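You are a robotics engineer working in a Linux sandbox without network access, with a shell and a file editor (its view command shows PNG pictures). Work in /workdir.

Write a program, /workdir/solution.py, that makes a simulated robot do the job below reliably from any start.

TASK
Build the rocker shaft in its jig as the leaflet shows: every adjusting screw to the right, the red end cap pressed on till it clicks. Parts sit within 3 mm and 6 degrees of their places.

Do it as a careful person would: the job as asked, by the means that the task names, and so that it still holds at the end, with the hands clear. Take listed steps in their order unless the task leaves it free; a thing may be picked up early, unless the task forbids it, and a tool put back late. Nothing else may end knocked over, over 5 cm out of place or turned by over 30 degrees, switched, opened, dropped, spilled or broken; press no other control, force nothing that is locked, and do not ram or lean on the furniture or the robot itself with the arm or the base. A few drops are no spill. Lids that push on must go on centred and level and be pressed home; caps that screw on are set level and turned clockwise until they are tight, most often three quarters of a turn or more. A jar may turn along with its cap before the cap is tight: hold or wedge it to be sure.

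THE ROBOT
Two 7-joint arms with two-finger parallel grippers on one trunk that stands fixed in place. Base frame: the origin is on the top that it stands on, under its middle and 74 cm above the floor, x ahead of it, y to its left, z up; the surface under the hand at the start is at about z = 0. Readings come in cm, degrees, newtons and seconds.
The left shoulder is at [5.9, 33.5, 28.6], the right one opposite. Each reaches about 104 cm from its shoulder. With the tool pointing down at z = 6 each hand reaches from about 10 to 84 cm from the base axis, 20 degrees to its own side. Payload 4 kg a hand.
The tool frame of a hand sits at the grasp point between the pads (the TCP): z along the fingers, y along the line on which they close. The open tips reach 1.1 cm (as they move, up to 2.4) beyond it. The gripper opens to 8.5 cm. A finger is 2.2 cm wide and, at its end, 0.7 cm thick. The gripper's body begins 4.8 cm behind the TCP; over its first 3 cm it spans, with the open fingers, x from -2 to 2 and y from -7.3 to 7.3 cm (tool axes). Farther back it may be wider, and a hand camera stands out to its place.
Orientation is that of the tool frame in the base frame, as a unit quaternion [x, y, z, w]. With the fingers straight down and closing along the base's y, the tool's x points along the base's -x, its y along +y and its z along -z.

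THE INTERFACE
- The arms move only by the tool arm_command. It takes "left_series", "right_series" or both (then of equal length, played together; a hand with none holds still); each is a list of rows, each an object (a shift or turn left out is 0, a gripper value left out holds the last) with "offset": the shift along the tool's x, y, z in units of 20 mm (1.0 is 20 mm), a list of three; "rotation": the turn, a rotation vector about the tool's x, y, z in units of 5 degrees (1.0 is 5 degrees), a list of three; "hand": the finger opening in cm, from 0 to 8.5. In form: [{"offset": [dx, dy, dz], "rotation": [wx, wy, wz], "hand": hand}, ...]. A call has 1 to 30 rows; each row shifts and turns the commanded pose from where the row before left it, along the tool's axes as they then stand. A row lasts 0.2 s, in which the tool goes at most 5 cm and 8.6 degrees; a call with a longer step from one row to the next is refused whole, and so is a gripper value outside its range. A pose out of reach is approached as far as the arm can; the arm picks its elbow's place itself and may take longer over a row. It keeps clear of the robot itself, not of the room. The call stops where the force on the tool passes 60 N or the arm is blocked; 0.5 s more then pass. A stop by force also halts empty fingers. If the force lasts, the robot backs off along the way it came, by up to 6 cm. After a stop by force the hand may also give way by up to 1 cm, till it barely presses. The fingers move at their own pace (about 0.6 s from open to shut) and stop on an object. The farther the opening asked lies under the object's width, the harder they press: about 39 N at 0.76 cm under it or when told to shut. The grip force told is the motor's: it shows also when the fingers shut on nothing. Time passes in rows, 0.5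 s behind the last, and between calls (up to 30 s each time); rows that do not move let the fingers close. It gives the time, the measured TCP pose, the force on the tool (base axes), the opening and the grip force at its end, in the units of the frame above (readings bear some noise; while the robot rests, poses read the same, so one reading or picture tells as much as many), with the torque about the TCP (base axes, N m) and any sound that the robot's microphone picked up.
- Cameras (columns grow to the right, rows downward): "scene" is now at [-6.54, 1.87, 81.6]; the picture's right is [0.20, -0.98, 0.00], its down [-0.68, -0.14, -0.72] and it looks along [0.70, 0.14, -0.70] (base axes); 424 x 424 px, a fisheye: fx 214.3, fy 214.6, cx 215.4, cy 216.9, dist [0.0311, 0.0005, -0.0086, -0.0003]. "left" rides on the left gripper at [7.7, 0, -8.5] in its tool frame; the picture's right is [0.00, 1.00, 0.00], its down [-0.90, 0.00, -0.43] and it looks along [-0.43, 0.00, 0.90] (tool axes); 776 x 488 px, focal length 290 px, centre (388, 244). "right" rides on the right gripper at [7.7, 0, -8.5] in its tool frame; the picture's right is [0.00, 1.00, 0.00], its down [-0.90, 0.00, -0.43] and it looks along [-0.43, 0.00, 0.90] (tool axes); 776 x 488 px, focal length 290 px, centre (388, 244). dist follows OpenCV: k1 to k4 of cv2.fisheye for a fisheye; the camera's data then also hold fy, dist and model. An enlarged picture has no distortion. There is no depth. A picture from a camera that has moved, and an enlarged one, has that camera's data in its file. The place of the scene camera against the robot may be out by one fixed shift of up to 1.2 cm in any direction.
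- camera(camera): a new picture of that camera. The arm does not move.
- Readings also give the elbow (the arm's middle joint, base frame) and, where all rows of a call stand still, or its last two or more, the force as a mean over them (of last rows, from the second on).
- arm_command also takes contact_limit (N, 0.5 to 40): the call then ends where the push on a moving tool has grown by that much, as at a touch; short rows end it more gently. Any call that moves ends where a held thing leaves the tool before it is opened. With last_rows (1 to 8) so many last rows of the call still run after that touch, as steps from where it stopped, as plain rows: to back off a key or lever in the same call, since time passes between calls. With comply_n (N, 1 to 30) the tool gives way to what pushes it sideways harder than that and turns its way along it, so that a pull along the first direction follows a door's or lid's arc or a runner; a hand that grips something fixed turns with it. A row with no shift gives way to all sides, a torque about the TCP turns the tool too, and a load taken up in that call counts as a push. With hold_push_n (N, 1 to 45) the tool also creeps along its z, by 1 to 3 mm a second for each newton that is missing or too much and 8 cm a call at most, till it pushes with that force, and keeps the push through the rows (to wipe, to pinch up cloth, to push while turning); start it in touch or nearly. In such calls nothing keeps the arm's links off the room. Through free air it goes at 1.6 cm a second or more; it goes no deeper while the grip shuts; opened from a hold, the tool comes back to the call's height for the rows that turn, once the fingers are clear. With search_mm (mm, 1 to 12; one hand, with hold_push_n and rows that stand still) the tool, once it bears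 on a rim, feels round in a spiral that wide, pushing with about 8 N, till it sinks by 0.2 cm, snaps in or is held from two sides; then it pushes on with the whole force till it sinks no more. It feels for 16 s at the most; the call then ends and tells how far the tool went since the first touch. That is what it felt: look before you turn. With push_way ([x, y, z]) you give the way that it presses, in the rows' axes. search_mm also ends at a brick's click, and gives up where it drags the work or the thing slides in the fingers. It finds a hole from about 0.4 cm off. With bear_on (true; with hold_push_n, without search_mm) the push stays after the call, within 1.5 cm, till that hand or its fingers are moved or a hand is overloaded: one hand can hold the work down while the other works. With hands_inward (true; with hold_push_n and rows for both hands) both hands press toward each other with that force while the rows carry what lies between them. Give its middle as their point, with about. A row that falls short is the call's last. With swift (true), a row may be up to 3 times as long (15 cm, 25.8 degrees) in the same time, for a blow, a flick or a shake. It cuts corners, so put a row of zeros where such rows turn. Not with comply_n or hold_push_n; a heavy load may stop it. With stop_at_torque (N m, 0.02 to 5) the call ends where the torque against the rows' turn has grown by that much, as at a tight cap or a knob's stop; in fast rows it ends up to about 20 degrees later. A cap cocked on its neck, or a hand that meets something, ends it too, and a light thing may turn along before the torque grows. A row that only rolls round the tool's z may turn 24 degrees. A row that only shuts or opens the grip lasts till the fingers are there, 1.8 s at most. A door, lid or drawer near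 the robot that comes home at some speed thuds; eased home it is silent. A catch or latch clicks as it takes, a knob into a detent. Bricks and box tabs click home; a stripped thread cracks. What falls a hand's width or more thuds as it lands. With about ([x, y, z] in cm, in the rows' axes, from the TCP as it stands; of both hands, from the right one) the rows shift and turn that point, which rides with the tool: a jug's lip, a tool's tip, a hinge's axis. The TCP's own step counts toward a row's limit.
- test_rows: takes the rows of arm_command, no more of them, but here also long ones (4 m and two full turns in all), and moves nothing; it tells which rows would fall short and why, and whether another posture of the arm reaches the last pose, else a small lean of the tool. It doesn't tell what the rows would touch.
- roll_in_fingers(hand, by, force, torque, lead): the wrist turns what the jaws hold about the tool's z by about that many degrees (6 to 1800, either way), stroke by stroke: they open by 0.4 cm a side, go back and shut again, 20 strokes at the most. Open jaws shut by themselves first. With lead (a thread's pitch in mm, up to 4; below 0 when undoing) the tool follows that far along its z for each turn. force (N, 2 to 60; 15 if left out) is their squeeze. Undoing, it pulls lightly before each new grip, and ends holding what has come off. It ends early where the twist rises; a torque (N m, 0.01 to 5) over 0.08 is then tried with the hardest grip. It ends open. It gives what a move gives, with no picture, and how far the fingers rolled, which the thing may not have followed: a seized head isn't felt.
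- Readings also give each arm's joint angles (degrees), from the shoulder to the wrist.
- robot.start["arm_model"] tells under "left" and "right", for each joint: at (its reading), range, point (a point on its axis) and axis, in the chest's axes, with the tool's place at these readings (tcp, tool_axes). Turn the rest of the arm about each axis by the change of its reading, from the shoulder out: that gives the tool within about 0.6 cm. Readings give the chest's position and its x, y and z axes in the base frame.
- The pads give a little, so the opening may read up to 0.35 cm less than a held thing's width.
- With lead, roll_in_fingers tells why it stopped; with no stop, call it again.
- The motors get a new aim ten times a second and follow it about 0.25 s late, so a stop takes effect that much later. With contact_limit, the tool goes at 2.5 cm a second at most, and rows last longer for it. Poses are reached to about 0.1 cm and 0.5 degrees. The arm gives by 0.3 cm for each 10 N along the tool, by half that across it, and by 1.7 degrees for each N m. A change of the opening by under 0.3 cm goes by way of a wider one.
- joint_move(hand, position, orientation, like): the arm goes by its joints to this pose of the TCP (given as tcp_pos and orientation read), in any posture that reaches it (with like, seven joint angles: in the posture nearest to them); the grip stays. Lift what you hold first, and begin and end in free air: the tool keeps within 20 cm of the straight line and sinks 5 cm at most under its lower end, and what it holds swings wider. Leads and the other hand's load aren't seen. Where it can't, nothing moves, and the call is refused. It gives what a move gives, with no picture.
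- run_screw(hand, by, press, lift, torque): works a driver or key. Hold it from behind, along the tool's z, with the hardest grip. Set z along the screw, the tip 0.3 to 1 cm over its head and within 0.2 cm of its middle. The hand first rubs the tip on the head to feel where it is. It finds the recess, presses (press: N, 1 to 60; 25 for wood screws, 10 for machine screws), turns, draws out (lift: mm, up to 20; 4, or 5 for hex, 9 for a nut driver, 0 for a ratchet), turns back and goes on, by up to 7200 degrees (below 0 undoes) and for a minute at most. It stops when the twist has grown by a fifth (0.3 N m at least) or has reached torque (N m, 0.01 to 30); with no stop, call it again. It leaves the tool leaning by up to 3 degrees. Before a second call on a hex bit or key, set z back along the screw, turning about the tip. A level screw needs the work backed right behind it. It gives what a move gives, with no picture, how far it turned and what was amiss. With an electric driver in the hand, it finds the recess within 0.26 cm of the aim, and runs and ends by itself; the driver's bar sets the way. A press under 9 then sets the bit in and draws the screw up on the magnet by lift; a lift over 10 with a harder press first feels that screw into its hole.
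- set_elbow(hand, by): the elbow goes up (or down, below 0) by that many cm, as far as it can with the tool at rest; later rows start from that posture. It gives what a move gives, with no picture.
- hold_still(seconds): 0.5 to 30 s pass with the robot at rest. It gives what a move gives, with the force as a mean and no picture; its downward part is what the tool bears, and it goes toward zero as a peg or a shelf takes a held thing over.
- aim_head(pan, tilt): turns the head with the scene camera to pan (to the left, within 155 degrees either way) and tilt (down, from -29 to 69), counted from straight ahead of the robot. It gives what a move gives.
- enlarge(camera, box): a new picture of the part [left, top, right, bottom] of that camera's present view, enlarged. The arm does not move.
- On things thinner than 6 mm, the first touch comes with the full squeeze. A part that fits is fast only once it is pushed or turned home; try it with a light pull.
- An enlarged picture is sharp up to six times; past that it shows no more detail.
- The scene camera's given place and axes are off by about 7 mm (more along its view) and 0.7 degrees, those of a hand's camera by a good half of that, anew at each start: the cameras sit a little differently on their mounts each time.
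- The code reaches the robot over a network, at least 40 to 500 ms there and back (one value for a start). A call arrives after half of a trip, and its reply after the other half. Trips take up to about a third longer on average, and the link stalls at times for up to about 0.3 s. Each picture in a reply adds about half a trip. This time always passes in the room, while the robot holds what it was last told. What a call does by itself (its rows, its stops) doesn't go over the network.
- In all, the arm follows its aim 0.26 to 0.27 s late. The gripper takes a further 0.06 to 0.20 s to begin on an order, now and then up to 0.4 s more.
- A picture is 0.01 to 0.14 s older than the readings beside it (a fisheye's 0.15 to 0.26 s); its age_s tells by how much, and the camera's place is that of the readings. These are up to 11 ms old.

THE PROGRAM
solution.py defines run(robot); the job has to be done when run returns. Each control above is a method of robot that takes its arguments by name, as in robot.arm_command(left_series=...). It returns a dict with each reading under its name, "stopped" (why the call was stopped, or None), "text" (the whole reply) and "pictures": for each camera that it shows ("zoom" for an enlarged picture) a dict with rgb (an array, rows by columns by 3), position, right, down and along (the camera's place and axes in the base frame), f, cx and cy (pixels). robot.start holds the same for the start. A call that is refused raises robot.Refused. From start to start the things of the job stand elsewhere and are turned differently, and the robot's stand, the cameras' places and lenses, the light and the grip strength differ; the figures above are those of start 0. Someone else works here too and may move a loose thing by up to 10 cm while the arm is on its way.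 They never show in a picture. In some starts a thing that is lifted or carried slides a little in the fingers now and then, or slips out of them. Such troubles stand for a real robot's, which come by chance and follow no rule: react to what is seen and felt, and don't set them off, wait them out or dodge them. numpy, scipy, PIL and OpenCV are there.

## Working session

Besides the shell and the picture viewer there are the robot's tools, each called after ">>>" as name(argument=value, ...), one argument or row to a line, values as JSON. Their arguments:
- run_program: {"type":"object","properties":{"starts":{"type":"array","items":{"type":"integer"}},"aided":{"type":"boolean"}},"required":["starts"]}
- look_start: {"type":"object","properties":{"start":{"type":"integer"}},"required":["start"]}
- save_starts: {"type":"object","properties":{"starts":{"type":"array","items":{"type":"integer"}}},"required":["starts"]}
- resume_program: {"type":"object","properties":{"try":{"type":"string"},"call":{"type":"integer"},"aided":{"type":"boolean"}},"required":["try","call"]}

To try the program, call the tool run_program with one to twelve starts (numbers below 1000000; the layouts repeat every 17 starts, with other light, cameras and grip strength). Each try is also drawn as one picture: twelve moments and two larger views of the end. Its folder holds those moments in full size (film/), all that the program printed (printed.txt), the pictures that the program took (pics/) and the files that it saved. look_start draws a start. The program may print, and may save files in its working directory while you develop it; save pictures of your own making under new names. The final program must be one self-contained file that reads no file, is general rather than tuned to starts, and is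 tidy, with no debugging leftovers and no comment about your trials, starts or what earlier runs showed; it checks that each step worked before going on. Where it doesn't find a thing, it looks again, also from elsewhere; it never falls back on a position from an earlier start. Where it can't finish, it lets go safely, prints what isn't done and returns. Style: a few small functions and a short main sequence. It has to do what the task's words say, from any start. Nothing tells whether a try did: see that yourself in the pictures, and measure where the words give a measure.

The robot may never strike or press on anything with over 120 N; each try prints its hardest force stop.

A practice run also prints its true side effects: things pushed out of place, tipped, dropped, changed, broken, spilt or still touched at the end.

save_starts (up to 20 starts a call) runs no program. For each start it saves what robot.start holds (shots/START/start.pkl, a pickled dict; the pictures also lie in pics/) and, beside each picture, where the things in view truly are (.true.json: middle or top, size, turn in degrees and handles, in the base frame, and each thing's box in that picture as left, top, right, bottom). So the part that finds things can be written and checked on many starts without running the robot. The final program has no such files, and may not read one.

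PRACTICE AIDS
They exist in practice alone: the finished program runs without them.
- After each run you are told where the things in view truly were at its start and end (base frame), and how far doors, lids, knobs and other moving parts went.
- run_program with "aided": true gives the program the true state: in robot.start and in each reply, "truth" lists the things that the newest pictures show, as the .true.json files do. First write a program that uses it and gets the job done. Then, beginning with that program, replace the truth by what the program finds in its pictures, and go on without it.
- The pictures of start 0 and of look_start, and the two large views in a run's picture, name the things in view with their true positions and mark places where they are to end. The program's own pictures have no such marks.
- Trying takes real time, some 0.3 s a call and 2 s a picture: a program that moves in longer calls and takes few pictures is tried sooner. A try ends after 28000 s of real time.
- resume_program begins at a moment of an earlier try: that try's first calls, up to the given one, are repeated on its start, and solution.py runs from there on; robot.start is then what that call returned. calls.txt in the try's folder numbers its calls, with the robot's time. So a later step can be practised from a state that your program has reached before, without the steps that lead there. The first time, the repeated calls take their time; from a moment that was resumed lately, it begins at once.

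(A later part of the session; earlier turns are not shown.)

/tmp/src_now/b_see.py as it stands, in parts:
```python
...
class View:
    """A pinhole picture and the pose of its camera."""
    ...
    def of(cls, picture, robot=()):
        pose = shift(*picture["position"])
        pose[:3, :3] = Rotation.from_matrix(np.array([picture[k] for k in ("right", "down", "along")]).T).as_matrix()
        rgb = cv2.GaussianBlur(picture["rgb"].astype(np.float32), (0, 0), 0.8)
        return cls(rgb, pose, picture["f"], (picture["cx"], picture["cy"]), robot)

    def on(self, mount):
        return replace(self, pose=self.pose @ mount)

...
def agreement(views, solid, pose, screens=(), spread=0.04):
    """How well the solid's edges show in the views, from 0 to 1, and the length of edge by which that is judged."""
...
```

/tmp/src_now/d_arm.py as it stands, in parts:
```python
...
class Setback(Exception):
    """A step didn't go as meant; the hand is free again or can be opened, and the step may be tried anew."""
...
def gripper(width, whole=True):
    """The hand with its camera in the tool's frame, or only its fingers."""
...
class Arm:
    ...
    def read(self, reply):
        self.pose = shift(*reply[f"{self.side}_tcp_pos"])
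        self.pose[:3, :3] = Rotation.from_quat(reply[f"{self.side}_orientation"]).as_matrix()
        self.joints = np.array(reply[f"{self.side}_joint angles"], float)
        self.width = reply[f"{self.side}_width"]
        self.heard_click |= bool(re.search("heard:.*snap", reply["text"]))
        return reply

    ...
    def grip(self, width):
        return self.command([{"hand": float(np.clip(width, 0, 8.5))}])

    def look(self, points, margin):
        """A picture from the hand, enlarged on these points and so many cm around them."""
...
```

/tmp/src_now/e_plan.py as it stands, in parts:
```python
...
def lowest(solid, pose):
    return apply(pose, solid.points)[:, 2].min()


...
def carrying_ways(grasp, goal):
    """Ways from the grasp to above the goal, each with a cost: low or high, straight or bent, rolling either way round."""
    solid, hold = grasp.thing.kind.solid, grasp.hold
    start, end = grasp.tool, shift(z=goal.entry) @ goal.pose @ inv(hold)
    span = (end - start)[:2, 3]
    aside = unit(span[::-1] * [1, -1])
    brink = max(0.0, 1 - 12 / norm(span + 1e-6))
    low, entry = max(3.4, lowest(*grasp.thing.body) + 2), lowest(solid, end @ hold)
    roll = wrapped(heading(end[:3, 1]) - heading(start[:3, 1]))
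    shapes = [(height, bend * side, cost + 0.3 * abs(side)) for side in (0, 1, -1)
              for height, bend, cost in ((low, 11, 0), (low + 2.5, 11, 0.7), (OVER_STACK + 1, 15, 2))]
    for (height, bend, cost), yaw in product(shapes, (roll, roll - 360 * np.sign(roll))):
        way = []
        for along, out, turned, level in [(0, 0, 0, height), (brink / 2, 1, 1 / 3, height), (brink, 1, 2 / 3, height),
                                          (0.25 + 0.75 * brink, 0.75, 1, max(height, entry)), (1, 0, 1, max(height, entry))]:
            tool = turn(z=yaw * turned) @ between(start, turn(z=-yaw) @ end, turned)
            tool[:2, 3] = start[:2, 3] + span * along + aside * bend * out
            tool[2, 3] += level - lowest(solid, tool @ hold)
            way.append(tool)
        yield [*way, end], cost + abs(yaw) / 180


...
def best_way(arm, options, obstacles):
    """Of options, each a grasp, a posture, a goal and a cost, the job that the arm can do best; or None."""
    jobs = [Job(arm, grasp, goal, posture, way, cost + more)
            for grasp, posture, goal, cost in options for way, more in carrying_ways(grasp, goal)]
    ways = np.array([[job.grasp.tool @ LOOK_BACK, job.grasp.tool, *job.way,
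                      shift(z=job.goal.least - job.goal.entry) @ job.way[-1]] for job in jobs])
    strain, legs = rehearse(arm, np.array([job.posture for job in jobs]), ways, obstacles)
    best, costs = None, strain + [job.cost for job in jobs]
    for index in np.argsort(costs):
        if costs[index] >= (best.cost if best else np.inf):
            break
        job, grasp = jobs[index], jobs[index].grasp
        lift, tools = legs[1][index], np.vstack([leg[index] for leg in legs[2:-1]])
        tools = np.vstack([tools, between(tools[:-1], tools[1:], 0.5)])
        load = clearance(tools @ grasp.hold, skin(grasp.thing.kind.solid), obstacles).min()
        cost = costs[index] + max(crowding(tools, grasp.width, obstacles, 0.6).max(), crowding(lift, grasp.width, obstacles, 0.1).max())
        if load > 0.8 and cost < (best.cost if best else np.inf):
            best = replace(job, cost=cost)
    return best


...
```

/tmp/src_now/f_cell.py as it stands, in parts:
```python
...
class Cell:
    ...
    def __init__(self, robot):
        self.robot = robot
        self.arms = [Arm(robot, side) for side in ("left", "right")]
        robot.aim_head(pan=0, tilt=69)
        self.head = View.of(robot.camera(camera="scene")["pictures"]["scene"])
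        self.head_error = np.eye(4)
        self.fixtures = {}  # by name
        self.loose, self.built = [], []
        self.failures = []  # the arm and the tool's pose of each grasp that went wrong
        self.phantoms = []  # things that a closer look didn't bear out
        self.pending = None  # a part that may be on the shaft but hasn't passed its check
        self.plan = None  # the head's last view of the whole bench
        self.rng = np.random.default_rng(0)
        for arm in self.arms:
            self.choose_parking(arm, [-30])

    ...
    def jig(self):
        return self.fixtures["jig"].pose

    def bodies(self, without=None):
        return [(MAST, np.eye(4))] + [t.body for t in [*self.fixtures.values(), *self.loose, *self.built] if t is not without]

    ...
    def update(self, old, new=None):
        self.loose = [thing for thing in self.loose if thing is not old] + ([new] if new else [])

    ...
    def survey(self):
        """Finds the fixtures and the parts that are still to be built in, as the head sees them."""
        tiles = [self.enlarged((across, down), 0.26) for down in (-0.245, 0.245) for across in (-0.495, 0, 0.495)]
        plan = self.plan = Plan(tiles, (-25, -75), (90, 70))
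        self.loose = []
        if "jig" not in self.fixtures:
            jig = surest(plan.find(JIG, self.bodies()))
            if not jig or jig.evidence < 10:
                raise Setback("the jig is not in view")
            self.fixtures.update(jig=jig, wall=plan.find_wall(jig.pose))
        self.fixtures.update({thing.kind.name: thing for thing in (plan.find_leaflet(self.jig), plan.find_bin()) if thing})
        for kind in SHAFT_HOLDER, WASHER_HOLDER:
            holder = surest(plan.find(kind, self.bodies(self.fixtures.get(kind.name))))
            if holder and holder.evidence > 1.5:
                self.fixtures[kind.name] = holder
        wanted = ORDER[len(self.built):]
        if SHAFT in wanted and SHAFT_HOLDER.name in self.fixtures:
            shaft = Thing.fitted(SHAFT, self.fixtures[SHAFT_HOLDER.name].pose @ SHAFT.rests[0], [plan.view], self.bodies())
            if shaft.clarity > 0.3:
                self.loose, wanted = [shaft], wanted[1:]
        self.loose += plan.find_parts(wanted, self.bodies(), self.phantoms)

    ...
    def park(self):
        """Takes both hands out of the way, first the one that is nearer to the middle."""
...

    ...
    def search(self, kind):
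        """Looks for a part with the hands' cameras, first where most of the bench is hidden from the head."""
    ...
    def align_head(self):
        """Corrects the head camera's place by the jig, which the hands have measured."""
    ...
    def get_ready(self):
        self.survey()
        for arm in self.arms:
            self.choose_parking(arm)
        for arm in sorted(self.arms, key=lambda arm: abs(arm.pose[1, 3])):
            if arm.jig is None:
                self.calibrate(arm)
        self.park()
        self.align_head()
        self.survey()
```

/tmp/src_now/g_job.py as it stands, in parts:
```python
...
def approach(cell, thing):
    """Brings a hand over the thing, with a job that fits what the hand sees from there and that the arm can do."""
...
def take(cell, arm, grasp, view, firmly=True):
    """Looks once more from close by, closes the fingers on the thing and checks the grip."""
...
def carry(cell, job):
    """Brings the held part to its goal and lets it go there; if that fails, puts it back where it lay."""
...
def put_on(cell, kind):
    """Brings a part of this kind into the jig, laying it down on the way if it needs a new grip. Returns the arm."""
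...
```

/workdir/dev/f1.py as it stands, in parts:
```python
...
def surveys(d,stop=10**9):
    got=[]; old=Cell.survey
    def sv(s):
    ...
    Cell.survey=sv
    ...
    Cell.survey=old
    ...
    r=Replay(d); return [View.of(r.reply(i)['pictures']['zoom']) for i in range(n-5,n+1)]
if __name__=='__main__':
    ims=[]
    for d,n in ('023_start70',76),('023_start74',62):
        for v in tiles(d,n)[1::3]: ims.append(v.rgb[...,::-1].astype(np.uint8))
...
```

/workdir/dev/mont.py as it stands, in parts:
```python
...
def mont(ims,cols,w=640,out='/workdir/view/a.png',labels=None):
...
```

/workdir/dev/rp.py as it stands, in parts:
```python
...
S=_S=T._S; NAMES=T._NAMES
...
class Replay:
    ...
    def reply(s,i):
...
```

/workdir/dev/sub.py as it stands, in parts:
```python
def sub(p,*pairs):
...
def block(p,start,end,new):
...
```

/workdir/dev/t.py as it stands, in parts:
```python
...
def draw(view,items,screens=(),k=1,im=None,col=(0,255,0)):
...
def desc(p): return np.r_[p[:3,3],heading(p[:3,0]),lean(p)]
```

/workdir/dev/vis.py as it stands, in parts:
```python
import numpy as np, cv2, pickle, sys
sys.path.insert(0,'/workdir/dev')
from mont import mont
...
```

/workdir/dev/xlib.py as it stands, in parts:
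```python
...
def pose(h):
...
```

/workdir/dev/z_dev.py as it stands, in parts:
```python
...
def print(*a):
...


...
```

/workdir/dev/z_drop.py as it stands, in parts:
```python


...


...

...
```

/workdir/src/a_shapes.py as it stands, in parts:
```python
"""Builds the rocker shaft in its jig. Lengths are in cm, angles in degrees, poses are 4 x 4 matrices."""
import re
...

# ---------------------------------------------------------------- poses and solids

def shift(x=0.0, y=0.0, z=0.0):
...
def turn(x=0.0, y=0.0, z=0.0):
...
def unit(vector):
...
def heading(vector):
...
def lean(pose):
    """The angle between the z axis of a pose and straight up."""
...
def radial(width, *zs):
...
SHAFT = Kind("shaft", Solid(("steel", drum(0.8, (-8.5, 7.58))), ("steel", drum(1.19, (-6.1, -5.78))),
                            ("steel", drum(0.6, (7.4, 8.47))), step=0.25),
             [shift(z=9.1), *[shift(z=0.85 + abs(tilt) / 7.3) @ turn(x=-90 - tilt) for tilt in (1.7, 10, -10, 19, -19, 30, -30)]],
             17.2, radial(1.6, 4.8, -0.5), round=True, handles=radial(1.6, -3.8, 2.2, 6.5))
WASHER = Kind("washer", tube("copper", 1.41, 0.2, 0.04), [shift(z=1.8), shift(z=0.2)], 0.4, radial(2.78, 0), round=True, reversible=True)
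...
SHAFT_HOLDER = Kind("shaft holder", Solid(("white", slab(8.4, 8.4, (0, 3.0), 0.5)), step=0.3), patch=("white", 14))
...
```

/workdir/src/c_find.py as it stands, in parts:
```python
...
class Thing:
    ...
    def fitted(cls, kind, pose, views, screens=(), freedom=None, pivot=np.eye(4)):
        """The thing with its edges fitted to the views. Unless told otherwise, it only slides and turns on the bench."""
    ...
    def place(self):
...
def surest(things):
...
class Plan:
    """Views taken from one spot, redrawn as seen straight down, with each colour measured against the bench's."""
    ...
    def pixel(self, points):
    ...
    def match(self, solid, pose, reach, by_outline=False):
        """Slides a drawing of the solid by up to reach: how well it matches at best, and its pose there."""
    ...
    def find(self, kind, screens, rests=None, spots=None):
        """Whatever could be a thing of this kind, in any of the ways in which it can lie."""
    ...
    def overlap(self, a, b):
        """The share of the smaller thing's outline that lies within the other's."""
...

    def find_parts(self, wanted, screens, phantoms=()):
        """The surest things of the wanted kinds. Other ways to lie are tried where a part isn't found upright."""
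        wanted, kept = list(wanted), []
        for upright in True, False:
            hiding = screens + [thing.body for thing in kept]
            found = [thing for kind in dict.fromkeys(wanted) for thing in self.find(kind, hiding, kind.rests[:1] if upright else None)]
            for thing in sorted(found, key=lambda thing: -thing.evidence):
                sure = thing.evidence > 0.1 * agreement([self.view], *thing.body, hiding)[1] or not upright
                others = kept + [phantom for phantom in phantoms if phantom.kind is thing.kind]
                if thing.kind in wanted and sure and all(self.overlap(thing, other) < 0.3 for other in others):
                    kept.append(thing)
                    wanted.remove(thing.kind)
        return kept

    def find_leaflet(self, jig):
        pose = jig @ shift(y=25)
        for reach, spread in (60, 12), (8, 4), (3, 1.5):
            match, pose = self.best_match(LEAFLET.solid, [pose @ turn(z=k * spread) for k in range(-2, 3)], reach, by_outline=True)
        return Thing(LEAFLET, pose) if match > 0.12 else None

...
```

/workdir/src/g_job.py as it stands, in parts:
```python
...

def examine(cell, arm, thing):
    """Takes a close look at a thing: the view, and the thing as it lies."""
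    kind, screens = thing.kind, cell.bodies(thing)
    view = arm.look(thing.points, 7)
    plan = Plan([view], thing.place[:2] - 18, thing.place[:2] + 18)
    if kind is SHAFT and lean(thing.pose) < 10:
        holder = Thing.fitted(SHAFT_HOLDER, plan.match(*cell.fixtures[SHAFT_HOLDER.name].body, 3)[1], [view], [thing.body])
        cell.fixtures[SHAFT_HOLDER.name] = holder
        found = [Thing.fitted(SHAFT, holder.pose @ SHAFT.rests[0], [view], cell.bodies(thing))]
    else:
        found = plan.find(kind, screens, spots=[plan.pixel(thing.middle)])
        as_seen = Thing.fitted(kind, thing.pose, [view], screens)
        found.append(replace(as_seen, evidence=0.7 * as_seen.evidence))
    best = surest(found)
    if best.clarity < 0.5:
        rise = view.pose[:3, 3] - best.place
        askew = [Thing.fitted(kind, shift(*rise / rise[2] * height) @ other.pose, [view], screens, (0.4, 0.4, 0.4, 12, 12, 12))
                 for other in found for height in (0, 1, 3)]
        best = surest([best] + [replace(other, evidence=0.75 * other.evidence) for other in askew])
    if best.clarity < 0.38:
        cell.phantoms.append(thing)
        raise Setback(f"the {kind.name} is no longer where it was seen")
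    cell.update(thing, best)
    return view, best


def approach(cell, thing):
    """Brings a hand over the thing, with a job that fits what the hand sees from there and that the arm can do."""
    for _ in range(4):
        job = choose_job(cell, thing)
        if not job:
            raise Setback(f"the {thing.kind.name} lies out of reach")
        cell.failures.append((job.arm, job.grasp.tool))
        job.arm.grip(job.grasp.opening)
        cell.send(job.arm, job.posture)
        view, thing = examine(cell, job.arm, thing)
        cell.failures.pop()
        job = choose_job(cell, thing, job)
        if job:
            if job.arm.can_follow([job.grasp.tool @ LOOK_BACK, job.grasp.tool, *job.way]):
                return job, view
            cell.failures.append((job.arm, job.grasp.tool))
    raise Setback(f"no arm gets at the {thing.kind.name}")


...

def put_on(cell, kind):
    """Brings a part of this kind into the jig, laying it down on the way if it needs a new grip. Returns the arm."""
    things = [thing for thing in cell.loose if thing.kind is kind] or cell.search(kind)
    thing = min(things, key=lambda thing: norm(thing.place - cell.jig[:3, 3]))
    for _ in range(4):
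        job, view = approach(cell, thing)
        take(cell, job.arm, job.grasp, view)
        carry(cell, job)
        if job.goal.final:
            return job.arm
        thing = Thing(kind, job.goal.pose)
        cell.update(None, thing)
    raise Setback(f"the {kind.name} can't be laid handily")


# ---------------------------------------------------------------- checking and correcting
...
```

```bash
cd /workdir/dev && cat > /tmp/ed.py <<'EOF'
import sys; sys.path.insert(0,'/workdir/dev')
from sub import *
C='src/c_find.py'; F='src/f_cell.py'; G='src/g_job.py'; E='src/e_plan.py'
block(C,'    def find_parts(self','    def find_leaflet','''    def since(self, earlier):
        """This plan with all that looks as it did in an earlier one from the same spot turned into bare bench."""
        change = np.log(cv2.pyrDown(self.view.rgb) + 6) - np.log(cv2.pyrDown(earlier.view.rgb) + 6)
        changed = norm(change - np.median(change, axis=(0, 1)), axis=-1) > 0.12
        plan = copy(self)
        plan.features = self.features * cv2.morphologyEx(changed.astype(np.float32), cv2.MORPH_CLOSE, np.ones((5, 5)))[..., None]
        return plan

    def find_parts(self, wanted, screens, phantoms=(), earlier=None):
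        """The surest things of the wanted kinds: those that are clearly upright, then those that may have fallen, then the rest."""
        wanted, kept = list(wanted), []
        for plan, rests, least in (self, 1, 0.1), (self.since(earlier) if earlier else self, None, 0), (self, 1, 0):
            hiding = screens + [thing.body for thing in kept]
            found = [thing for kind in dict.fromkeys(wanted) for thing in plan.find(kind, hiding, kind.rests[:rests])]
            for thing in sorted(found, key=lambda thing: -thing.evidence):
                sure = thing.evidence > least * agreement([self.view], *thing.body, hiding)[1]
                others = kept + [phantom for phantom in phantoms if phantom.kind is thing.kind]
                if thing.kind in wanted and sure and all(self.overlap(thing, other) < 0.3 for other in others):
                    kept.append(thing)
                    wanted.remove(thing.kind)
        return kept

''')
sub(F,('''        self.plan = None  # the head's last view of the whole bench
''','''        self.plan = self.first_plan = None  # the head's last view of the whole bench, and the one before any part was moved
'''),
('self.bodies(), self.phantoms)','self.bodies(), self.phantoms, self.first_plan)'),
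('''        self.align_head()
        self.survey()
''','''        self.align_head()
        self.survey()
        self.first_plan = self.plan
'''))
block(G,'def examine(cell','def approach(cell','''def fallen_shaft(cell, shaft, view):
    """The likeliest poses of a fallen shaft. The head has told in which plane it lies; a hand's view tells where in that plane."""
    screens, ray = cell.bodies(shaft), unit(shaft.place - cell.plan.view.pose[:3, 3])
    normal = unit(np.cross(ray, shaft.pose[:3, 2])) @ shaft.pose[:3, :3]
    poses = [shift(*ray * depth) @ shaft.pose @ turn(*normal * tilt) for depth in np.arange(-5, 5, 0.5) for tilt in range(-40, 41, 4)]
    poses = [pose for pose in poses if -0.5 < lowest(SHAFT.solid, pose) < 3.5]
    poses.sort(key=lambda pose: -agreement([view], SHAFT.solid, pose, screens, 0.12)[0])
    return [Thing.fitted(SHAFT, pose @ turn(x=flip), [view, cell.plan.view], screens) for pose in poses[:4] for flip in (0, 180)]


def examine(cell, arm, thing):
    """Takes a close look at a thing: the view, and the thing as it lies."""
    kind, screens = thing.kind, cell.bodies(thing)
    view = arm.look(thing.points, 7)
    plan = Plan([view], thing.place[:2] - 18, thing.place[:2] + 18)
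    if kind is SHAFT and lean(thing.pose) < 10:
        holder = Thing.fitted(SHAFT_HOLDER, plan.match(*cell.fixtures[SHAFT_HOLDER.name].body, 3)[1], [view], [thing.body])
        cell.fixtures[SHAFT_HOLDER.name] = holder
        found = [Thing.fitted(SHAFT, holder.pose @ SHAFT.rests[0], [view], cell.bodies(thing))]
    elif kind is SHAFT:
        found = [thing, *fallen_shaft(cell, thing, view)][1:]
    else:
        found = plan.find(kind, screens, spots=[plan.pixel(thing.middle)])
        as_seen = Thing.fitted(kind, thing.pose, [view], screens)
        found.append(replace(as_seen, evidence=0.7 * as_seen.evidence))
        if surest(found).clarity < 0.5:
            rise = view.pose[:3, 3] - surest(found).place
            askew = [Thing.fitted(kind, shift(*rise / rise[2] * height) @ other.pose, [view], screens, (0.4, 0.4, 0.4, 12, 12, 12))
                     for other in found for height in (0, 1, 3)]
            found += [replace(other, evidence=0.75 * other.evidence) for other in askew]
    best = surest(found)
    if not best or best.clarity < 0.38:
        cell.phantoms.append(thing)
        raise Setback(f"the {kind.name} is no longer where it was seen")
    cell.update(thing, best)
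    return view, best


'''.replace('[thing, *fallen_shaft(cell, thing, view)][1:]','fallen_shaft(cell, thing, view)'))
block(G,'def put_on(cell','# -------','''def put_on(cell, kind):
    """Brings a part of this kind into the jig, laying it down on the way if it needs a new grip. Returns the arm."""
    for _ in range(5):
        things = [thing for thing in cell.loose if thing.kind is kind] or cell.search(kind)
        job, view = approach(cell, min(things, key=lambda thing: norm(thing.place - cell.jig[:3, 3])))
        take(cell, job.arm, job.grasp, view)
        carry(cell, job)
        if job.goal.final:
            return job.arm
        cell.park()
        cell.survey()
    raise Setback(f"the {kind.name} can't be laid handily")


''')
sub(G,('''    if best.clarity < 0.5:
        tilts = np.linspace(-30, 30, 2 * int(kind.length + 2) + 1)
        poses = [shift(z=-drop) @ pads @ turn(y=tilt) @ inv(pads) @ thing.pose
                 for drop in np.arange(-0.4, min(kind.height / 2 + 0.5, 3.5), 0.4) for tilt in tilts]
        poses.sort(key=lambda pose: -agreement(views, kind.solid, pose, screens, 0.12)[0])
        best = max([best, *map(fitted, poses[:4])], key=lambda found: found.clarity)
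''','''    for aside in 0, 0.5, -0.5:
        if best.clarity < 0.5:
            tilts = np.linspace(-30, 30, 2 * int(kind.length + 2) + 1)
            poses = [pads @ shift(aside) @ turn(y=tilt) @ inv(pads) @ shift(z=-drop) @ thing.pose
                     for drop in np.arange(-0.4, min(kind.height / 2 + 0.5, 5.5), 0.4) for tilt in tilts]
            poses.sort(key=lambda pose: -agreement(views, kind.solid, pose, screens, 0.12)[0])
            best = max([best, *map(fitted, poses[:4])], key=lambda found: found.clarity)
'''))
sub(E,('''    start, end = grasp.tool, shift(z=goal.entry) @ goal.pose @ inv(hold)
''','''    sag = 4.5 * (solid is SHAFT.solid)  # room for the shaft to slide down in the fingers
    start, end = grasp.tool, shift(z=goal.entry + sag) @ goal.pose @ inv(hold)
'''),('''lowest(*grasp.thing.body) + 2), lowest''','''lowest(*grasp.thing.body) + 2) + sag, lowest'''),
('''                      shift(z=job.goal.least - job.goal.entry) @ job.way[-1]] for job in jobs])''','''                      shift(z=job.goal.least) @ job.goal.pose @ inv(job.grasp.hold)] for job in jobs])'''))
sub('src/a_shapes.py',('radial(1.6, 4.8, -0.5)','radial(1.6, 3.4, -0.5)'),('radial(1.6, -3.8, 2.2, 6.5)','radial(1.6, -3.8, 6)'))
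EOF
python3 /tmp/ed.py; cat > f2.py <<'EOF'
from f1 import *
def hand_view(d,i,c):
    r=Replay(d); rep=r.reply(i); side=r.log[i][1]['camera']; a=[a for a in c.arms if a.side==side][0]
    j=i
    while f'{side}_tcp_pos' not in r.log[j][2]: j-=1
    a.read(r.log[j][2]); return View.of(rep['pictures']['zoom'],[(gripper(round(a.width,1),whole=False),a.pose)]).on(a.mount)
def show(fs): return [(desc(t.pose)[:3].round(1).tolist(),round(heading(t.pose[:3,2])),round(lean(t.pose)),round(float(t.clarity),2),round(float(t.evidence),1)) for t in sorted(fs,key=lambda t:-t.evidence)[:3]]
def at(d,n0,n):
    """the cell after the survey that ends at call n"""
    c=surveys(d,n0)[-1][1]; c.first_plan=c.plan; c.robot._r.i=n-6; c.robot._r.stop=10**9; return c
if __name__=='__main__':
  ims=[]
  for d,n0,n in ('023_start70',40,76),('023_start74',39,62):
    c=at(d,n0,n); t0=time.time(); c.survey(); print(d,time.time()-t0,[(x['centre'],x['tilt']) for x in S['truth'] if x['name']=='rocker shaft'])
    sh=[t for t in c.loose if t.kind is SHAFT]; print(' head',show(sh)); ims.append(np.clip(c.plan.since(c.first_plan).features[...,[1,2,0]]*128+128,0,255).astype(np.uint8))
    L=Replay(d).log
    for i in [i for i in range(n+1,min(len(L),100)) if L[i][0]=='enlarge' and L[i][1]['camera']!='scene'][:2]:
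        v=hand_view(d,i,c); t0=time.time(); f=fallen_shaft(c,sh[0],v)
        print(' ',i,v.pose[:3,3].round(),show(f),round(time.time()-t0)); ims.append(draw(v,[t.body for t in [surest(f)] if t]))
  mont(ims,3,450)
EOF
OMP_NUM_THREADS=1 python3 f2.py | cut -c1-250
```

```text
[47 101s] survey ['jig', 'wall', 'leaflet', 'bin', 'shaft holder', 'washer holder'] exh[  3 -10   1] inl[34 28  1] exh[ 11 -19   1] ped[ 41 -22   1] ped[53 20  1] inl[37 40  1] end[ 30 -15   1] spa[29 -9  1] was[ 38 -10   2] was[ 41 -15   2] sha[34 -
023_start70 12.922477722167969 [([33.3, -2.5, 3.4], 109)]
 head [([34.2, -2.6, 2.1], -89, 101, 0.42, 4.2)]
  80 [43.  4. 37.] [([33.3, -2.4, 3.5], -84, 109, 0.52, 9.9), ([33.5, -2.4, 3.2], -84, 109, 0.5, 9.0), ([33.7, -2.5, 2.9], -85, 107, 0.45, 7.3)] 2
  85 [32. 69. 14.] [([31.7, -2.4, 6.2], 107, 57, 0.42, 3.6), ([31.7, -2.4, 6.3], 112, 52, 0.41, 3.2), ([31.7, -2.5, 6.3], 113, 51, 0.41, 3.1)] 1
[46 100s] survey ['jig', 'wall', 'leaflet', 'bin', 'shaft holder', 'washer holder'] ped[15  9  1] inl[35 16  1] inl[ 8 20  1] ped[ 23 -19   1] exh[ 26 -27   1] exh[ 34 -40   1] end[ 33 -16   1] spa[20 20  1] was[41 -7  2] was[ 42 -13   2] sha[32 -8  
023_start74 10.33812141418457 [([31.1, -8.3, 3.3], 109)]
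 head [([32.4, -8.4, 1.1], -104, 98, 0.49, 5.3)]
  66 [43. -1. 37.] [([31.3, -8.3, 2.8], -98, 108, 0.48, 8.6), ([31.4, -8.2, 2.8], -100, 104, 0.46, 7.7), ([31.1, -8.3, 3.1], -98, 107, 0.44, 7.3)] 1
  72 [  5. -11.  25.] [([30.2, -7.8, 5.0], -92, 117, 0.46, 4.7), ([30.1, -7.7, 5.2], 89, 62, 0.43, 3.9), ([30.0, -7.9, 5.3], -90, 119, 0.43, 3.9)] 1
```

```bash
cd /workdir && ls && cat mk.sh && wc -l src/*.py && ls runs | tail -30
```

```text
__pycache__
cases
dev
mk.sh
pics
runs
shots
solution.py
src
src_017
src_021
start0
view
#!/bin/sh
cd /workdir; cat src/*.py > solution.py
[ "$1" = final ] || cat dev/z_dev.py >> solution.py
[ "$1" = drop ] && { echo "_DROP = $2" >> solution.py; cat dev/z_drop.py >> solution.py; }
python3 -m py_compile solution.py && wc -l solution.py
  248 src/a_shapes.py
  116 src/b_see.py
  196 src/c_find.py
  216 src/d_arm.py
  216 src/e_plan.py
  175 src/f_cell.py
  383 src/g_job.py
 1550 total
018_start0
018_start35
018_start36
018_start4
019_start0
019_start17
019_start36
019_start4
020_start52
020_start54
020_start56
020_start57
020_start58
020_start59
020_start60
020_start61
021_start56
021_start62
021_start63
021_start64
021_start65
021_start66
021_start67
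022_start67
022_start72
022_start73
023_start69
023_start70
023_start74
023_start84
```

```bash
cd /workdir && cat src/a_shapes.py src/b_see.py
```

```text
"""Builds the rocker shaft in its jig. Lengths are in cm, angles in degrees, poses are 4 x 4 matrices."""
import re
from contextlib import suppress
from copy import copy
from dataclasses import dataclass, replace
from functools import cache, cached_property
from itertools import islice, product

import cv2
import numpy as np
from numpy.linalg import inv, norm
from scipy.spatial import ConvexHull
from scipy.spatial.transform import Rotation


# ---------------------------------------------------------------- poses and solids

def shift(x=0.0, y=0.0, z=0.0):
    pose = np.eye(4)
    pose[:3, 3] = x, y, z
    return pose


def twist(step):
    """The pose for three shifts and a rotation vector."""
    pose = shift(*step[:3])
    pose[:3, :3] = cv2.Rodrigues(np.radians(np.array(step[3:], float)))[0]
    return pose


def turn(x=0.0, y=0.0, z=0.0):
    return twist([0, 0, 0, x, y, z])


def apply(pose, points):
    return np.asarray(points) @ pose[..., :3, :3].swapaxes(-1, -2) + (pose[:3, 3] if pose.ndim == 2 else pose[:, None, :3, 3])


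def unit(vector):
    return vector / np.maximum(norm(vector, axis=-1, keepdims=True), 1e-9)


def spin(pose):
    """The rotation vector of a pose, or of each of many."""
    return Rotation.from_matrix(pose[..., :3, :3]).as_rotvec(degrees=True)


def tipping(a, b):
    """The rotation vector that turns direction a onto direction b by the shortest way."""
    return Rotation.align_vectors([b], [a])[0].as_rotvec(degrees=True)


def between(a, b, share):
    """The pose that far along the straight way from a to b."""
    pose = a + (b - a) * share
    pose[..., :3, :3] = a[..., :3, :3] @ Rotation.from_rotvec(spin(inv(a) @ b) * share, degrees=True).as_matrix()
    return pose


def apart(a, b):
    """The distance and the angle between two poses."""
    return norm(a[..., :3, 3] - b[..., :3, 3], axis=-1), norm(spin(inv(a) @ b), axis=-1)


def alike(a, b):
    distance, angle = apart(a, b)
    return distance < 4 and angle < 18


def wrapped(degrees):
    return (degrees + 180) % 360 - 180


def heading(vector):
    return np.degrees(np.arctan2(vector[1], vector[0]))


def lean(pose):
    """The angle between the z axis of a pose and straight up."""
    return np.degrees(np.arccos(np.clip(pose[..., 2, 2], -1, 1)))


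def box(xs, ys, zs):
    return np.array(list(product(xs, ys, zs)), float)


def drum(radius, zs, x=0.0, y=0.0, sides=32):
    around = np.arange(sides) * 2 * np.pi / sides
    return np.array([(x + radius * np.cos(a), y + radius * np.sin(a), z) for z in zs for a in around])


def slab(width, depth, zs, corner):
    """A plate with rounded corners."""
    return np.vstack([drum(corner, zs, x * (width / 2 - corner), y * (depth / 2 - corner), 16)
                      for x in (-1, 1) for y in (-1, 1)])


def bevelled(half, *circles, bevel=0.08):
    """The hull of circles, each a radius and a middle, drawn out along z and bevelled at both ends."""
    return np.vstack([drum(radius - cut, (cut - bevel + half, bevel - cut - half), x, y, 32 if radius > 0.3 else 8)
                      for radius, x, y in circles for cut in (0, bevel)])


def rod(a, b, radius):
    a, b = np.asarray(a, float), np.asarray(b, float)
    ring = apply(turn(*tipping((0, 0, 1), b - a)), drum(radius, [0], sides=12))
    return np.vstack([a + ring, b + ring])


class Solid:
    """A union of convex pieces, each given as its colour and its corners. The robot gives it a berth that wide."""

    def __init__(self, *pieces, step=0.12, berth=0.0):
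        self.colours = [colour for colour, _ in pieces]
        self.hulls = [ConvexHull(corners) for _, corners in pieces]
        self.corners = [hull.points[hull.vertices] for hull in self.hulls]
        self.planes = [np.unique(hull.equations.round(5), axis=0) for hull in self.hulls]
        self.points = np.vstack(self.corners)
        self.low, self.high = self.points.min(0), self.points.max(0)
        self.bounds = np.c_[np.vstack([np.eye(3), -np.eye(3)]), np.r_[-self.high, self.low]]
        self.step, self.berth = step, berth

    @cached_property
    def edges(self):
        """Points along the edges, each with its direction, its two faces' normals and the length it stands for."""
        rows = []
        for index, hull in enumerate(self.hulls):
            others = [planes for i, planes in enumerate(self.planes) if i != index]
            for i, k in product(range(len(hull.simplices)), range(3)):
                j = hull.neighbors[i, k]
                normals = hull.equations[[i, j], :3]
                if j > i and normals[0] @ normals[1] < 0.99999:
                    a, b = hull.points[np.delete(hull.simplices[i], k)]
                    count = int(np.ceil(norm(b - a) / self.step))
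                    for point in a + (b - a) * (np.arange(count)[:, None] + 0.5) / count:
                        if all((planes[:, :3] @ point + planes[:, 3]).max() > -1e-3 for planes in others):
                            rows.append([*point, *unit(b - a), *normals.ravel(), norm(b - a) / count])
        return np.array(rows)

    def hides(self, eye, points):
        """Which points lie behind this solid, seen from the eye."""
        def behind(planes, points):
            near = points @ planes[:, :3].T + planes[:, 3] + 0.004
            rate = planes[:, :3] @ eye + planes[:, 3] + 0.004 - near
            cross = -near / np.where(np.abs(rate) < 1e-9, 1e-9, rate)
            return np.where(rate < 0, cross, 0).max(1, initial=0) < np.where(rate >= 0, cross, 1).min(1, initial=1)

        hidden = behind(self.bounds, points)
        if hidden.any():
            hidden[hidden] = np.any([behind(planes, points[hidden]) for planes in self.planes], axis=0)
        return hidden

    def distance(self, points, reach):
        """How far the points are from this solid and its berth at least. Beyond reach the figure is rough."""
        gap = np.maximum(self.low - points, points - self.high).max(-1)
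        near = gap < reach + self.berth
        if near.any():
            close = points[near]
            gap[near] = np.maximum(gap[near], np.min([(close @ p[:, :3].T + p[:, 3]).max(1) for p in self.planes], axis=0))
        return gap - self.berth


# ---------------------------------------------------------------- the things of the job
# A part's origin is the middle of its bore, with z along it; x and y lie as in the jig when it is built in.
# The jig's origin is under its socket; x points to the screws' side and y to the guide bar.

def bore(*zs, radius=0.92):
    return [("any", drum(radius, (z - 0.002, z + 0.002))) for z in zs]


def tube(colour, radius, half, bevel):
    return Solid((colour, bevelled(half, (radius, 0, 0), bevel=bevel)), *bore(-half, half))


def rocker(colour, reach):
    along_y = turn(x=-90)
    return Solid((colour, bevelled(0.81, (1.31, 0, 0))),
                 (colour, bevelled(0.5, (1.2, 0, 0), (0.6, 2.7, 0))),
                 (colour, bevelled(0.5, (1.2, 0, 0), (0.45, -reach, 0.2))),
                 ("steel", drum(0.51, (-0.55, 0.55), -reach, 0.46)),
                 ("brass", apply(along_y, np.vstack([drum(0.34, (-1.7, 1.35), 2.7, sides=16), drum(0.18, (1.55,), 2.7, sides=16)]))),
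                 ("brass", apply(along_y, drum(0.62, (-1.1, -0.6), 2.7, sides=6))),
                 *bore(-0.81, 0.81))


@dataclass(eq=False)
class Kind:
    name: str
    solid: Solid
    rests: tuple = (np.eye(4),)  # the poses in which it can lie, the upright one first
    height: float = 0.0
    grips: tuple = ()  # each is a point, the direction in which the fingers close, the width there and a cost
    round: bool = False
    reversible: bool = False
    handles: tuple = ()  # further grips, good only for moving it about
    patch: tuple = ()  # the colour and the size in pixels of the patch that gives it away, if not its first piece

    @property
    def length(self):
        return (self.solid.high - self.solid.low).max()

    @property
    def swivels(self):
        return "rocker" in self.name


def radial(width, *zs):
    return [((0, 0, z), turn(z=yaw)[:3, 0], width, 0) for z in zs for yaw in range(0, 180, 15)]


def axial(width):
    return [((0, 0, 0), (0, 0, 1), width, 2)]


def rocker_kind(name, colour, reach):
    rests = [shift(z=0.8), shift(z=0.8) @ turn(x=180), shift(z=1.3) @ turn(x=90), shift(z=1.3) @ turn(x=-90)]
    grips = [((0, 0, 0), (0, 1, 0), 2.55, 0), ((1.4 - reach / 2, 0.1, 0), (1, 0, 0), reach + 3.8, 4)]
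    return Kind(name, rocker(colour, reach), rests, 1.6, grips, handles=[((-reach - 0.7, 0.31, 0), (0, 1, 0), 1.33, 3), *axial(1.6)])


SHAFT = Kind("shaft", Solid(("steel", drum(0.8, (-8.5, 7.58))), ("steel", drum(1.19, (-6.1, -5.78))),
                            ("steel", drum(0.6, (7.4, 8.47))), step=0.25),
             [shift(z=9.1), *[shift(z=0.85 + abs(tilt) / 7.3) @ turn(x=-90 - tilt) for tilt in (1.7, 10, -10, 19, -19, 30, -30)]],
             17.2, radial(1.6, 3.4, -0.5), round=True, handles=radial(1.6, -3.8, 6))
WASHER = Kind("washer", tube("copper", 1.41, 0.2, 0.04), [shift(z=1.8), shift(z=0.2)], 0.4, radial(2.78, 0), round=True, reversible=True)
SPACER = Kind("spacer", tube("brass", 1.19, 1.1, 0.08), [shift(z=1.1), shift(z=1.15) @ turn(x=90)], 2.2, radial(2.28, 0),
              round=True, reversible=True, handles=axial(2.2))
CAP = Kind("end cap", Solid(("red", np.vstack([drum(1.32, (-0.68, 0.55)), drum(1.19, (0.68,))])), *bore(-0.68, radius=0.72)),
           [shift(z=0.7), shift(z=0.7) @ turn(x=180), shift(z=1.3) @ turn(x=90)], 1.4, radial(2.56, 0), round=True,
           handles=axial(1.35))
INLET = rocker_kind("inlet rocker", "steel", 3.8)
EXHAUST = rocker_kind("exhaust rocker", "black", 3.3)
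PEDESTAL = Kind("pedestal", Solid(("steel", bevelled(1.01, (1.42, 0, 0), *product([0.1], (-1.82, 1.82), (2.25, 2.92)))),
                                  *bore(-1.01, 1.01)),
                [shift(z=1.0), shift(z=3.0) @ turn(x=-90), shift(z=1.4) @ turn(y=90) @ turn(z=12.5)], 2.0,
                [((0, 2.3, 0), (1, 0, 0), 3.8, 0), ((0, 0.8, 0), (0, 1, 0), 4.4, 1)], reversible=True, handles=axial(2.0))
ORDER = [SHAFT, WASHER, INLET, PEDESTAL, EXHAUST, SPACER, INLET, PEDESTAL, EXHAUST, WASHER, CAP]

JIG = Kind("jig", Solid(("plate", slab(15.6, 12.4, (0, 0.98), 0.6)), ("blue", slab(4.8, 4.8, (0.98, 3.94), 0.4)),
                        ("blue", np.vstack([box((-1.48, 1.48), (3.07, 4.3), (0.98, 15.5)), box((-1.48, 1.48), (3.57, 4.3), (16.2,))])),
                        ("white", box((-4, 4), (-5.2, -4.0), (0.98, 0.99))), *bore(3.94), step=0.25), patch=("blue", 8))
SHAFT_HOLDER = Kind("shaft holder", Solid(("white", slab(8.4, 8.4, (0, 3.0), 0.5)), step=0.3), patch=("white", 14))
WASHER_HOLDER = Kind("washer holder", Solid(("steel", slab(9.2, 4.8, (0, 0.76), 0.4)),
                                            *[("any", drum(1.1, (0.76, 1.6), x)) for x in (-2.8, 2.8)], step=0.3), patch=("copper", 4))
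LEAFLET = Kind("leaflet", Solid(("white", np.vstack([box((-21, 21), (-9.6, 9.6), (0,)), box((-21, 21), (0,), (26.5,))])), berth=1.2))
WALL = Kind("wall", Solid(("white", box((-200, 200), (0, 100), (0, 200))), berth=2))
MAST = Solid(("black", drum(5.2, (0, 4.2), sides=12)), ("black", box((-9.5, 7.2), (-2.6, 2.6), (3, 10.4))),
             ("black", drum(2.5, (9, 14.5), -7, sides=12)), ("black", rod((0, 0, 8), (-17.6, 0, 75), 2.5)), berth=0.6)


# ---------------------------------------------------------------- pictures

@dataclass
class View:
    """A pinhole picture and the pose of its camera."""
    rgb: np.ndarray
    pose: np.ndarray
    focal: float
    centre: tuple
    robot: tuple = ()

    @classmethod
    def of(cls, picture, robot=()):
        pose = shift(*picture["position"])
        pose[:3, :3] = Rotation.from_matrix(np.array([picture[k] for k in ("right", "down", "along")]).T).as_matrix()
        rgb = cv2.GaussianBlur(picture["rgb"].astype(np.float32), (0, 0), 0.8)
        return cls(rgb, pose, picture["f"], (picture["cx"], picture["cy"]), robot)

    def on(self, mount):
        return replace(self, pose=self.pose @ mount)

    def project(self, points):
        seen = apply(inv(self.pose), points)
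        return seen[..., :2] / np.maximum(seen[..., 2:], 1e-3) * self.focal + self.centre

    def inside(self, pixels, border=2):
        return ((pixels > border) & (pixels < np.array(self.rgb.shape[1::-1]) - 1 - border)).all(-1)

    def hidden(self, points, screens=()):
        """Which points lie behind one of the screens, or behind the robot as it stood for this picture."""
        hidden = np.zeros(len(points), bool)
        for solid, pose in [*screens, *self.robot]:
            hidden |= solid.hides(apply(inv(pose), self.pose[:3, 3]), apply(inv(pose), points))
        return hidden


def outline(view, solid, pose, screens):
    """The edge points of a solid that show in the view: place in the solid, weight, pixel, normal, pixels per cm."""
    edges = solid.edges
    eye = apply(inv(pose), view.pose[:3, 3])
    facing = np.einsum("nfk,nk->nf", edges[:, 6:12].reshape(-1, 2, 3), eye - edges[:, :3]) > 0
    sharp = np.einsum("nk,nk->n", edges[:, 6:9], edges[:, 9:12]) < 0.8
    edges = edges[(facing[:, 0] != facing[:, 1]) | (facing.all(1) & sharp)]
    points = apply(pose, edges[:, :3])
    shown = view.inside(view.project(points)) & ~view.hidden(points, [(solid, pose), *screens])
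    edges, points = edges[shown], points[shown]
    pixels = view.project(points)
    along = (view.project(apply(pose, edges[:, :3] + 0.01 * edges[:, 3:6])) - pixels) / 0.01
    scale = view.focal / apply(inv(view.pose), points)[:, 2]
    return edges[:, :3], edges[:, 12] * norm(along, axis=1) / scale, pixels, unit(along)[:, ::-1] * [1, -1], scale


def edge_offsets(view, pixels, normals, spread):
    """Across each edge point: the offset in pixels of the likeliest step in the picture, and how clear it is."""
    steps = np.linspace(-2.5, 2.5, 41)
    spread = np.maximum(spread, 1.2)[:, None]
    along = normals[:, None, ::-1] * [1, -1]
    where = (pixels[:, None] + (steps * spread)[..., None] * normals[:, None]).astype(np.float32)
    half = np.maximum(1.0, spread / 8)[..., None] * normals[:, None]

    def colour(offset):
        return sum(cv2.remap(view.rgb, (where + offset + k * along).astype(np.float32), None, cv2.INTER_LINEAR,
                             borderMode=cv2.BORDER_REPLICATE) for k in (-1.5, 0, 1.5)) / 3

    ahead, behind = colour(half), colour(-half)
    step = norm(ahead - behind, axis=-1)
    contrast = step / ((ahead + behind).mean(-1) / 2 + 25)
    peak = (step >= np.roll(step, 1, 1)) & (step >= np.roll(step, -1, 1))
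    merit = peak * contrast / (contrast + 0.12) * np.exp(-steps ** 2 / 2)
    best = merit[:, 1:-1].argmax(1) + 1
    row = np.arange(len(best))
    before, at, after = (step[row, best + k] for k in (-1, 0, 1))
    fine = np.clip((after - before) / (2 * np.maximum(2 * at - before - after, 1e-6)), -0.5, 0.5)
    return (steps[best] + fine * (steps[1] - steps[0])) * spread[:, 0], merit[row, best]


def agreement(views, solid, pose, screens=(), spread=0.04):
    """How well the solid's edges show in the views, from 0 to 1, and the length of edge by which that is judged."""
    met = total = 0.0
    for view in views:
        _, length, pixels, normals, scale = outline(view, solid, pose, screens)
        if len(pixels):
            met += edge_offsets(view, pixels, normals, spread * scale)[1] @ length
            total += length.sum()
    return met / max(total, 1e-6), total / len(views)


def fit(views, solid, pose, freedom, screens=(), pivot=np.eye(4), camera_freedom=(0,) * 6):
    """Moves the solid, and if allowed the camera on its mount, till its edges lie on those in the views.

    A freedom gives the likely size of each of the three shifts and three turns, in the axes of the pivot.
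    Returns the pose and the camera's correction."""
    sizes = np.array([*freedom, *camera_freedom], float)
    free = np.eye(12)[sizes > 0] * sizes
    guess = np.zeros(len(free))

    def placed(values):
        step = values @ free
        return pose @ pivot @ twist(step[:6]) @ inv(pivot), twist(step[6:])

    for spread in np.repeat((0.25, 0.15, 0.1, 0.06, 0.04, 0.03), 2):
        slopes, misses = [np.eye(len(free))], [-guess]
        place, mount = placed(guess)
        nudged = [placed(guess + 1e-3 * axis) for axis in np.eye(len(free))]
        for view in views:
            points, length, pixels, normals, scale = outline(view.on(mount), solid, place, screens)
            if len(points) > 10:
                offset, merit = edge_offsets(view, pixels, normals, spread * scale)
                weight = np.sqrt(merit * length / 0.3) / (spread * scale + 0.5)
                moved = [((view.on(m).project(apply(p, points)) - pixels) * normals).sum(1) / 1e-3 for p, m in nudged]
                slopes.append(np.transpose(moved) * weight[:, None])
                misses.append(offset * weight)
        guess = guess + np.linalg.lstsq(np.vstack(slopes), np.concatenate(misses), rcond=None)[0]
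    return placed(guess)
```

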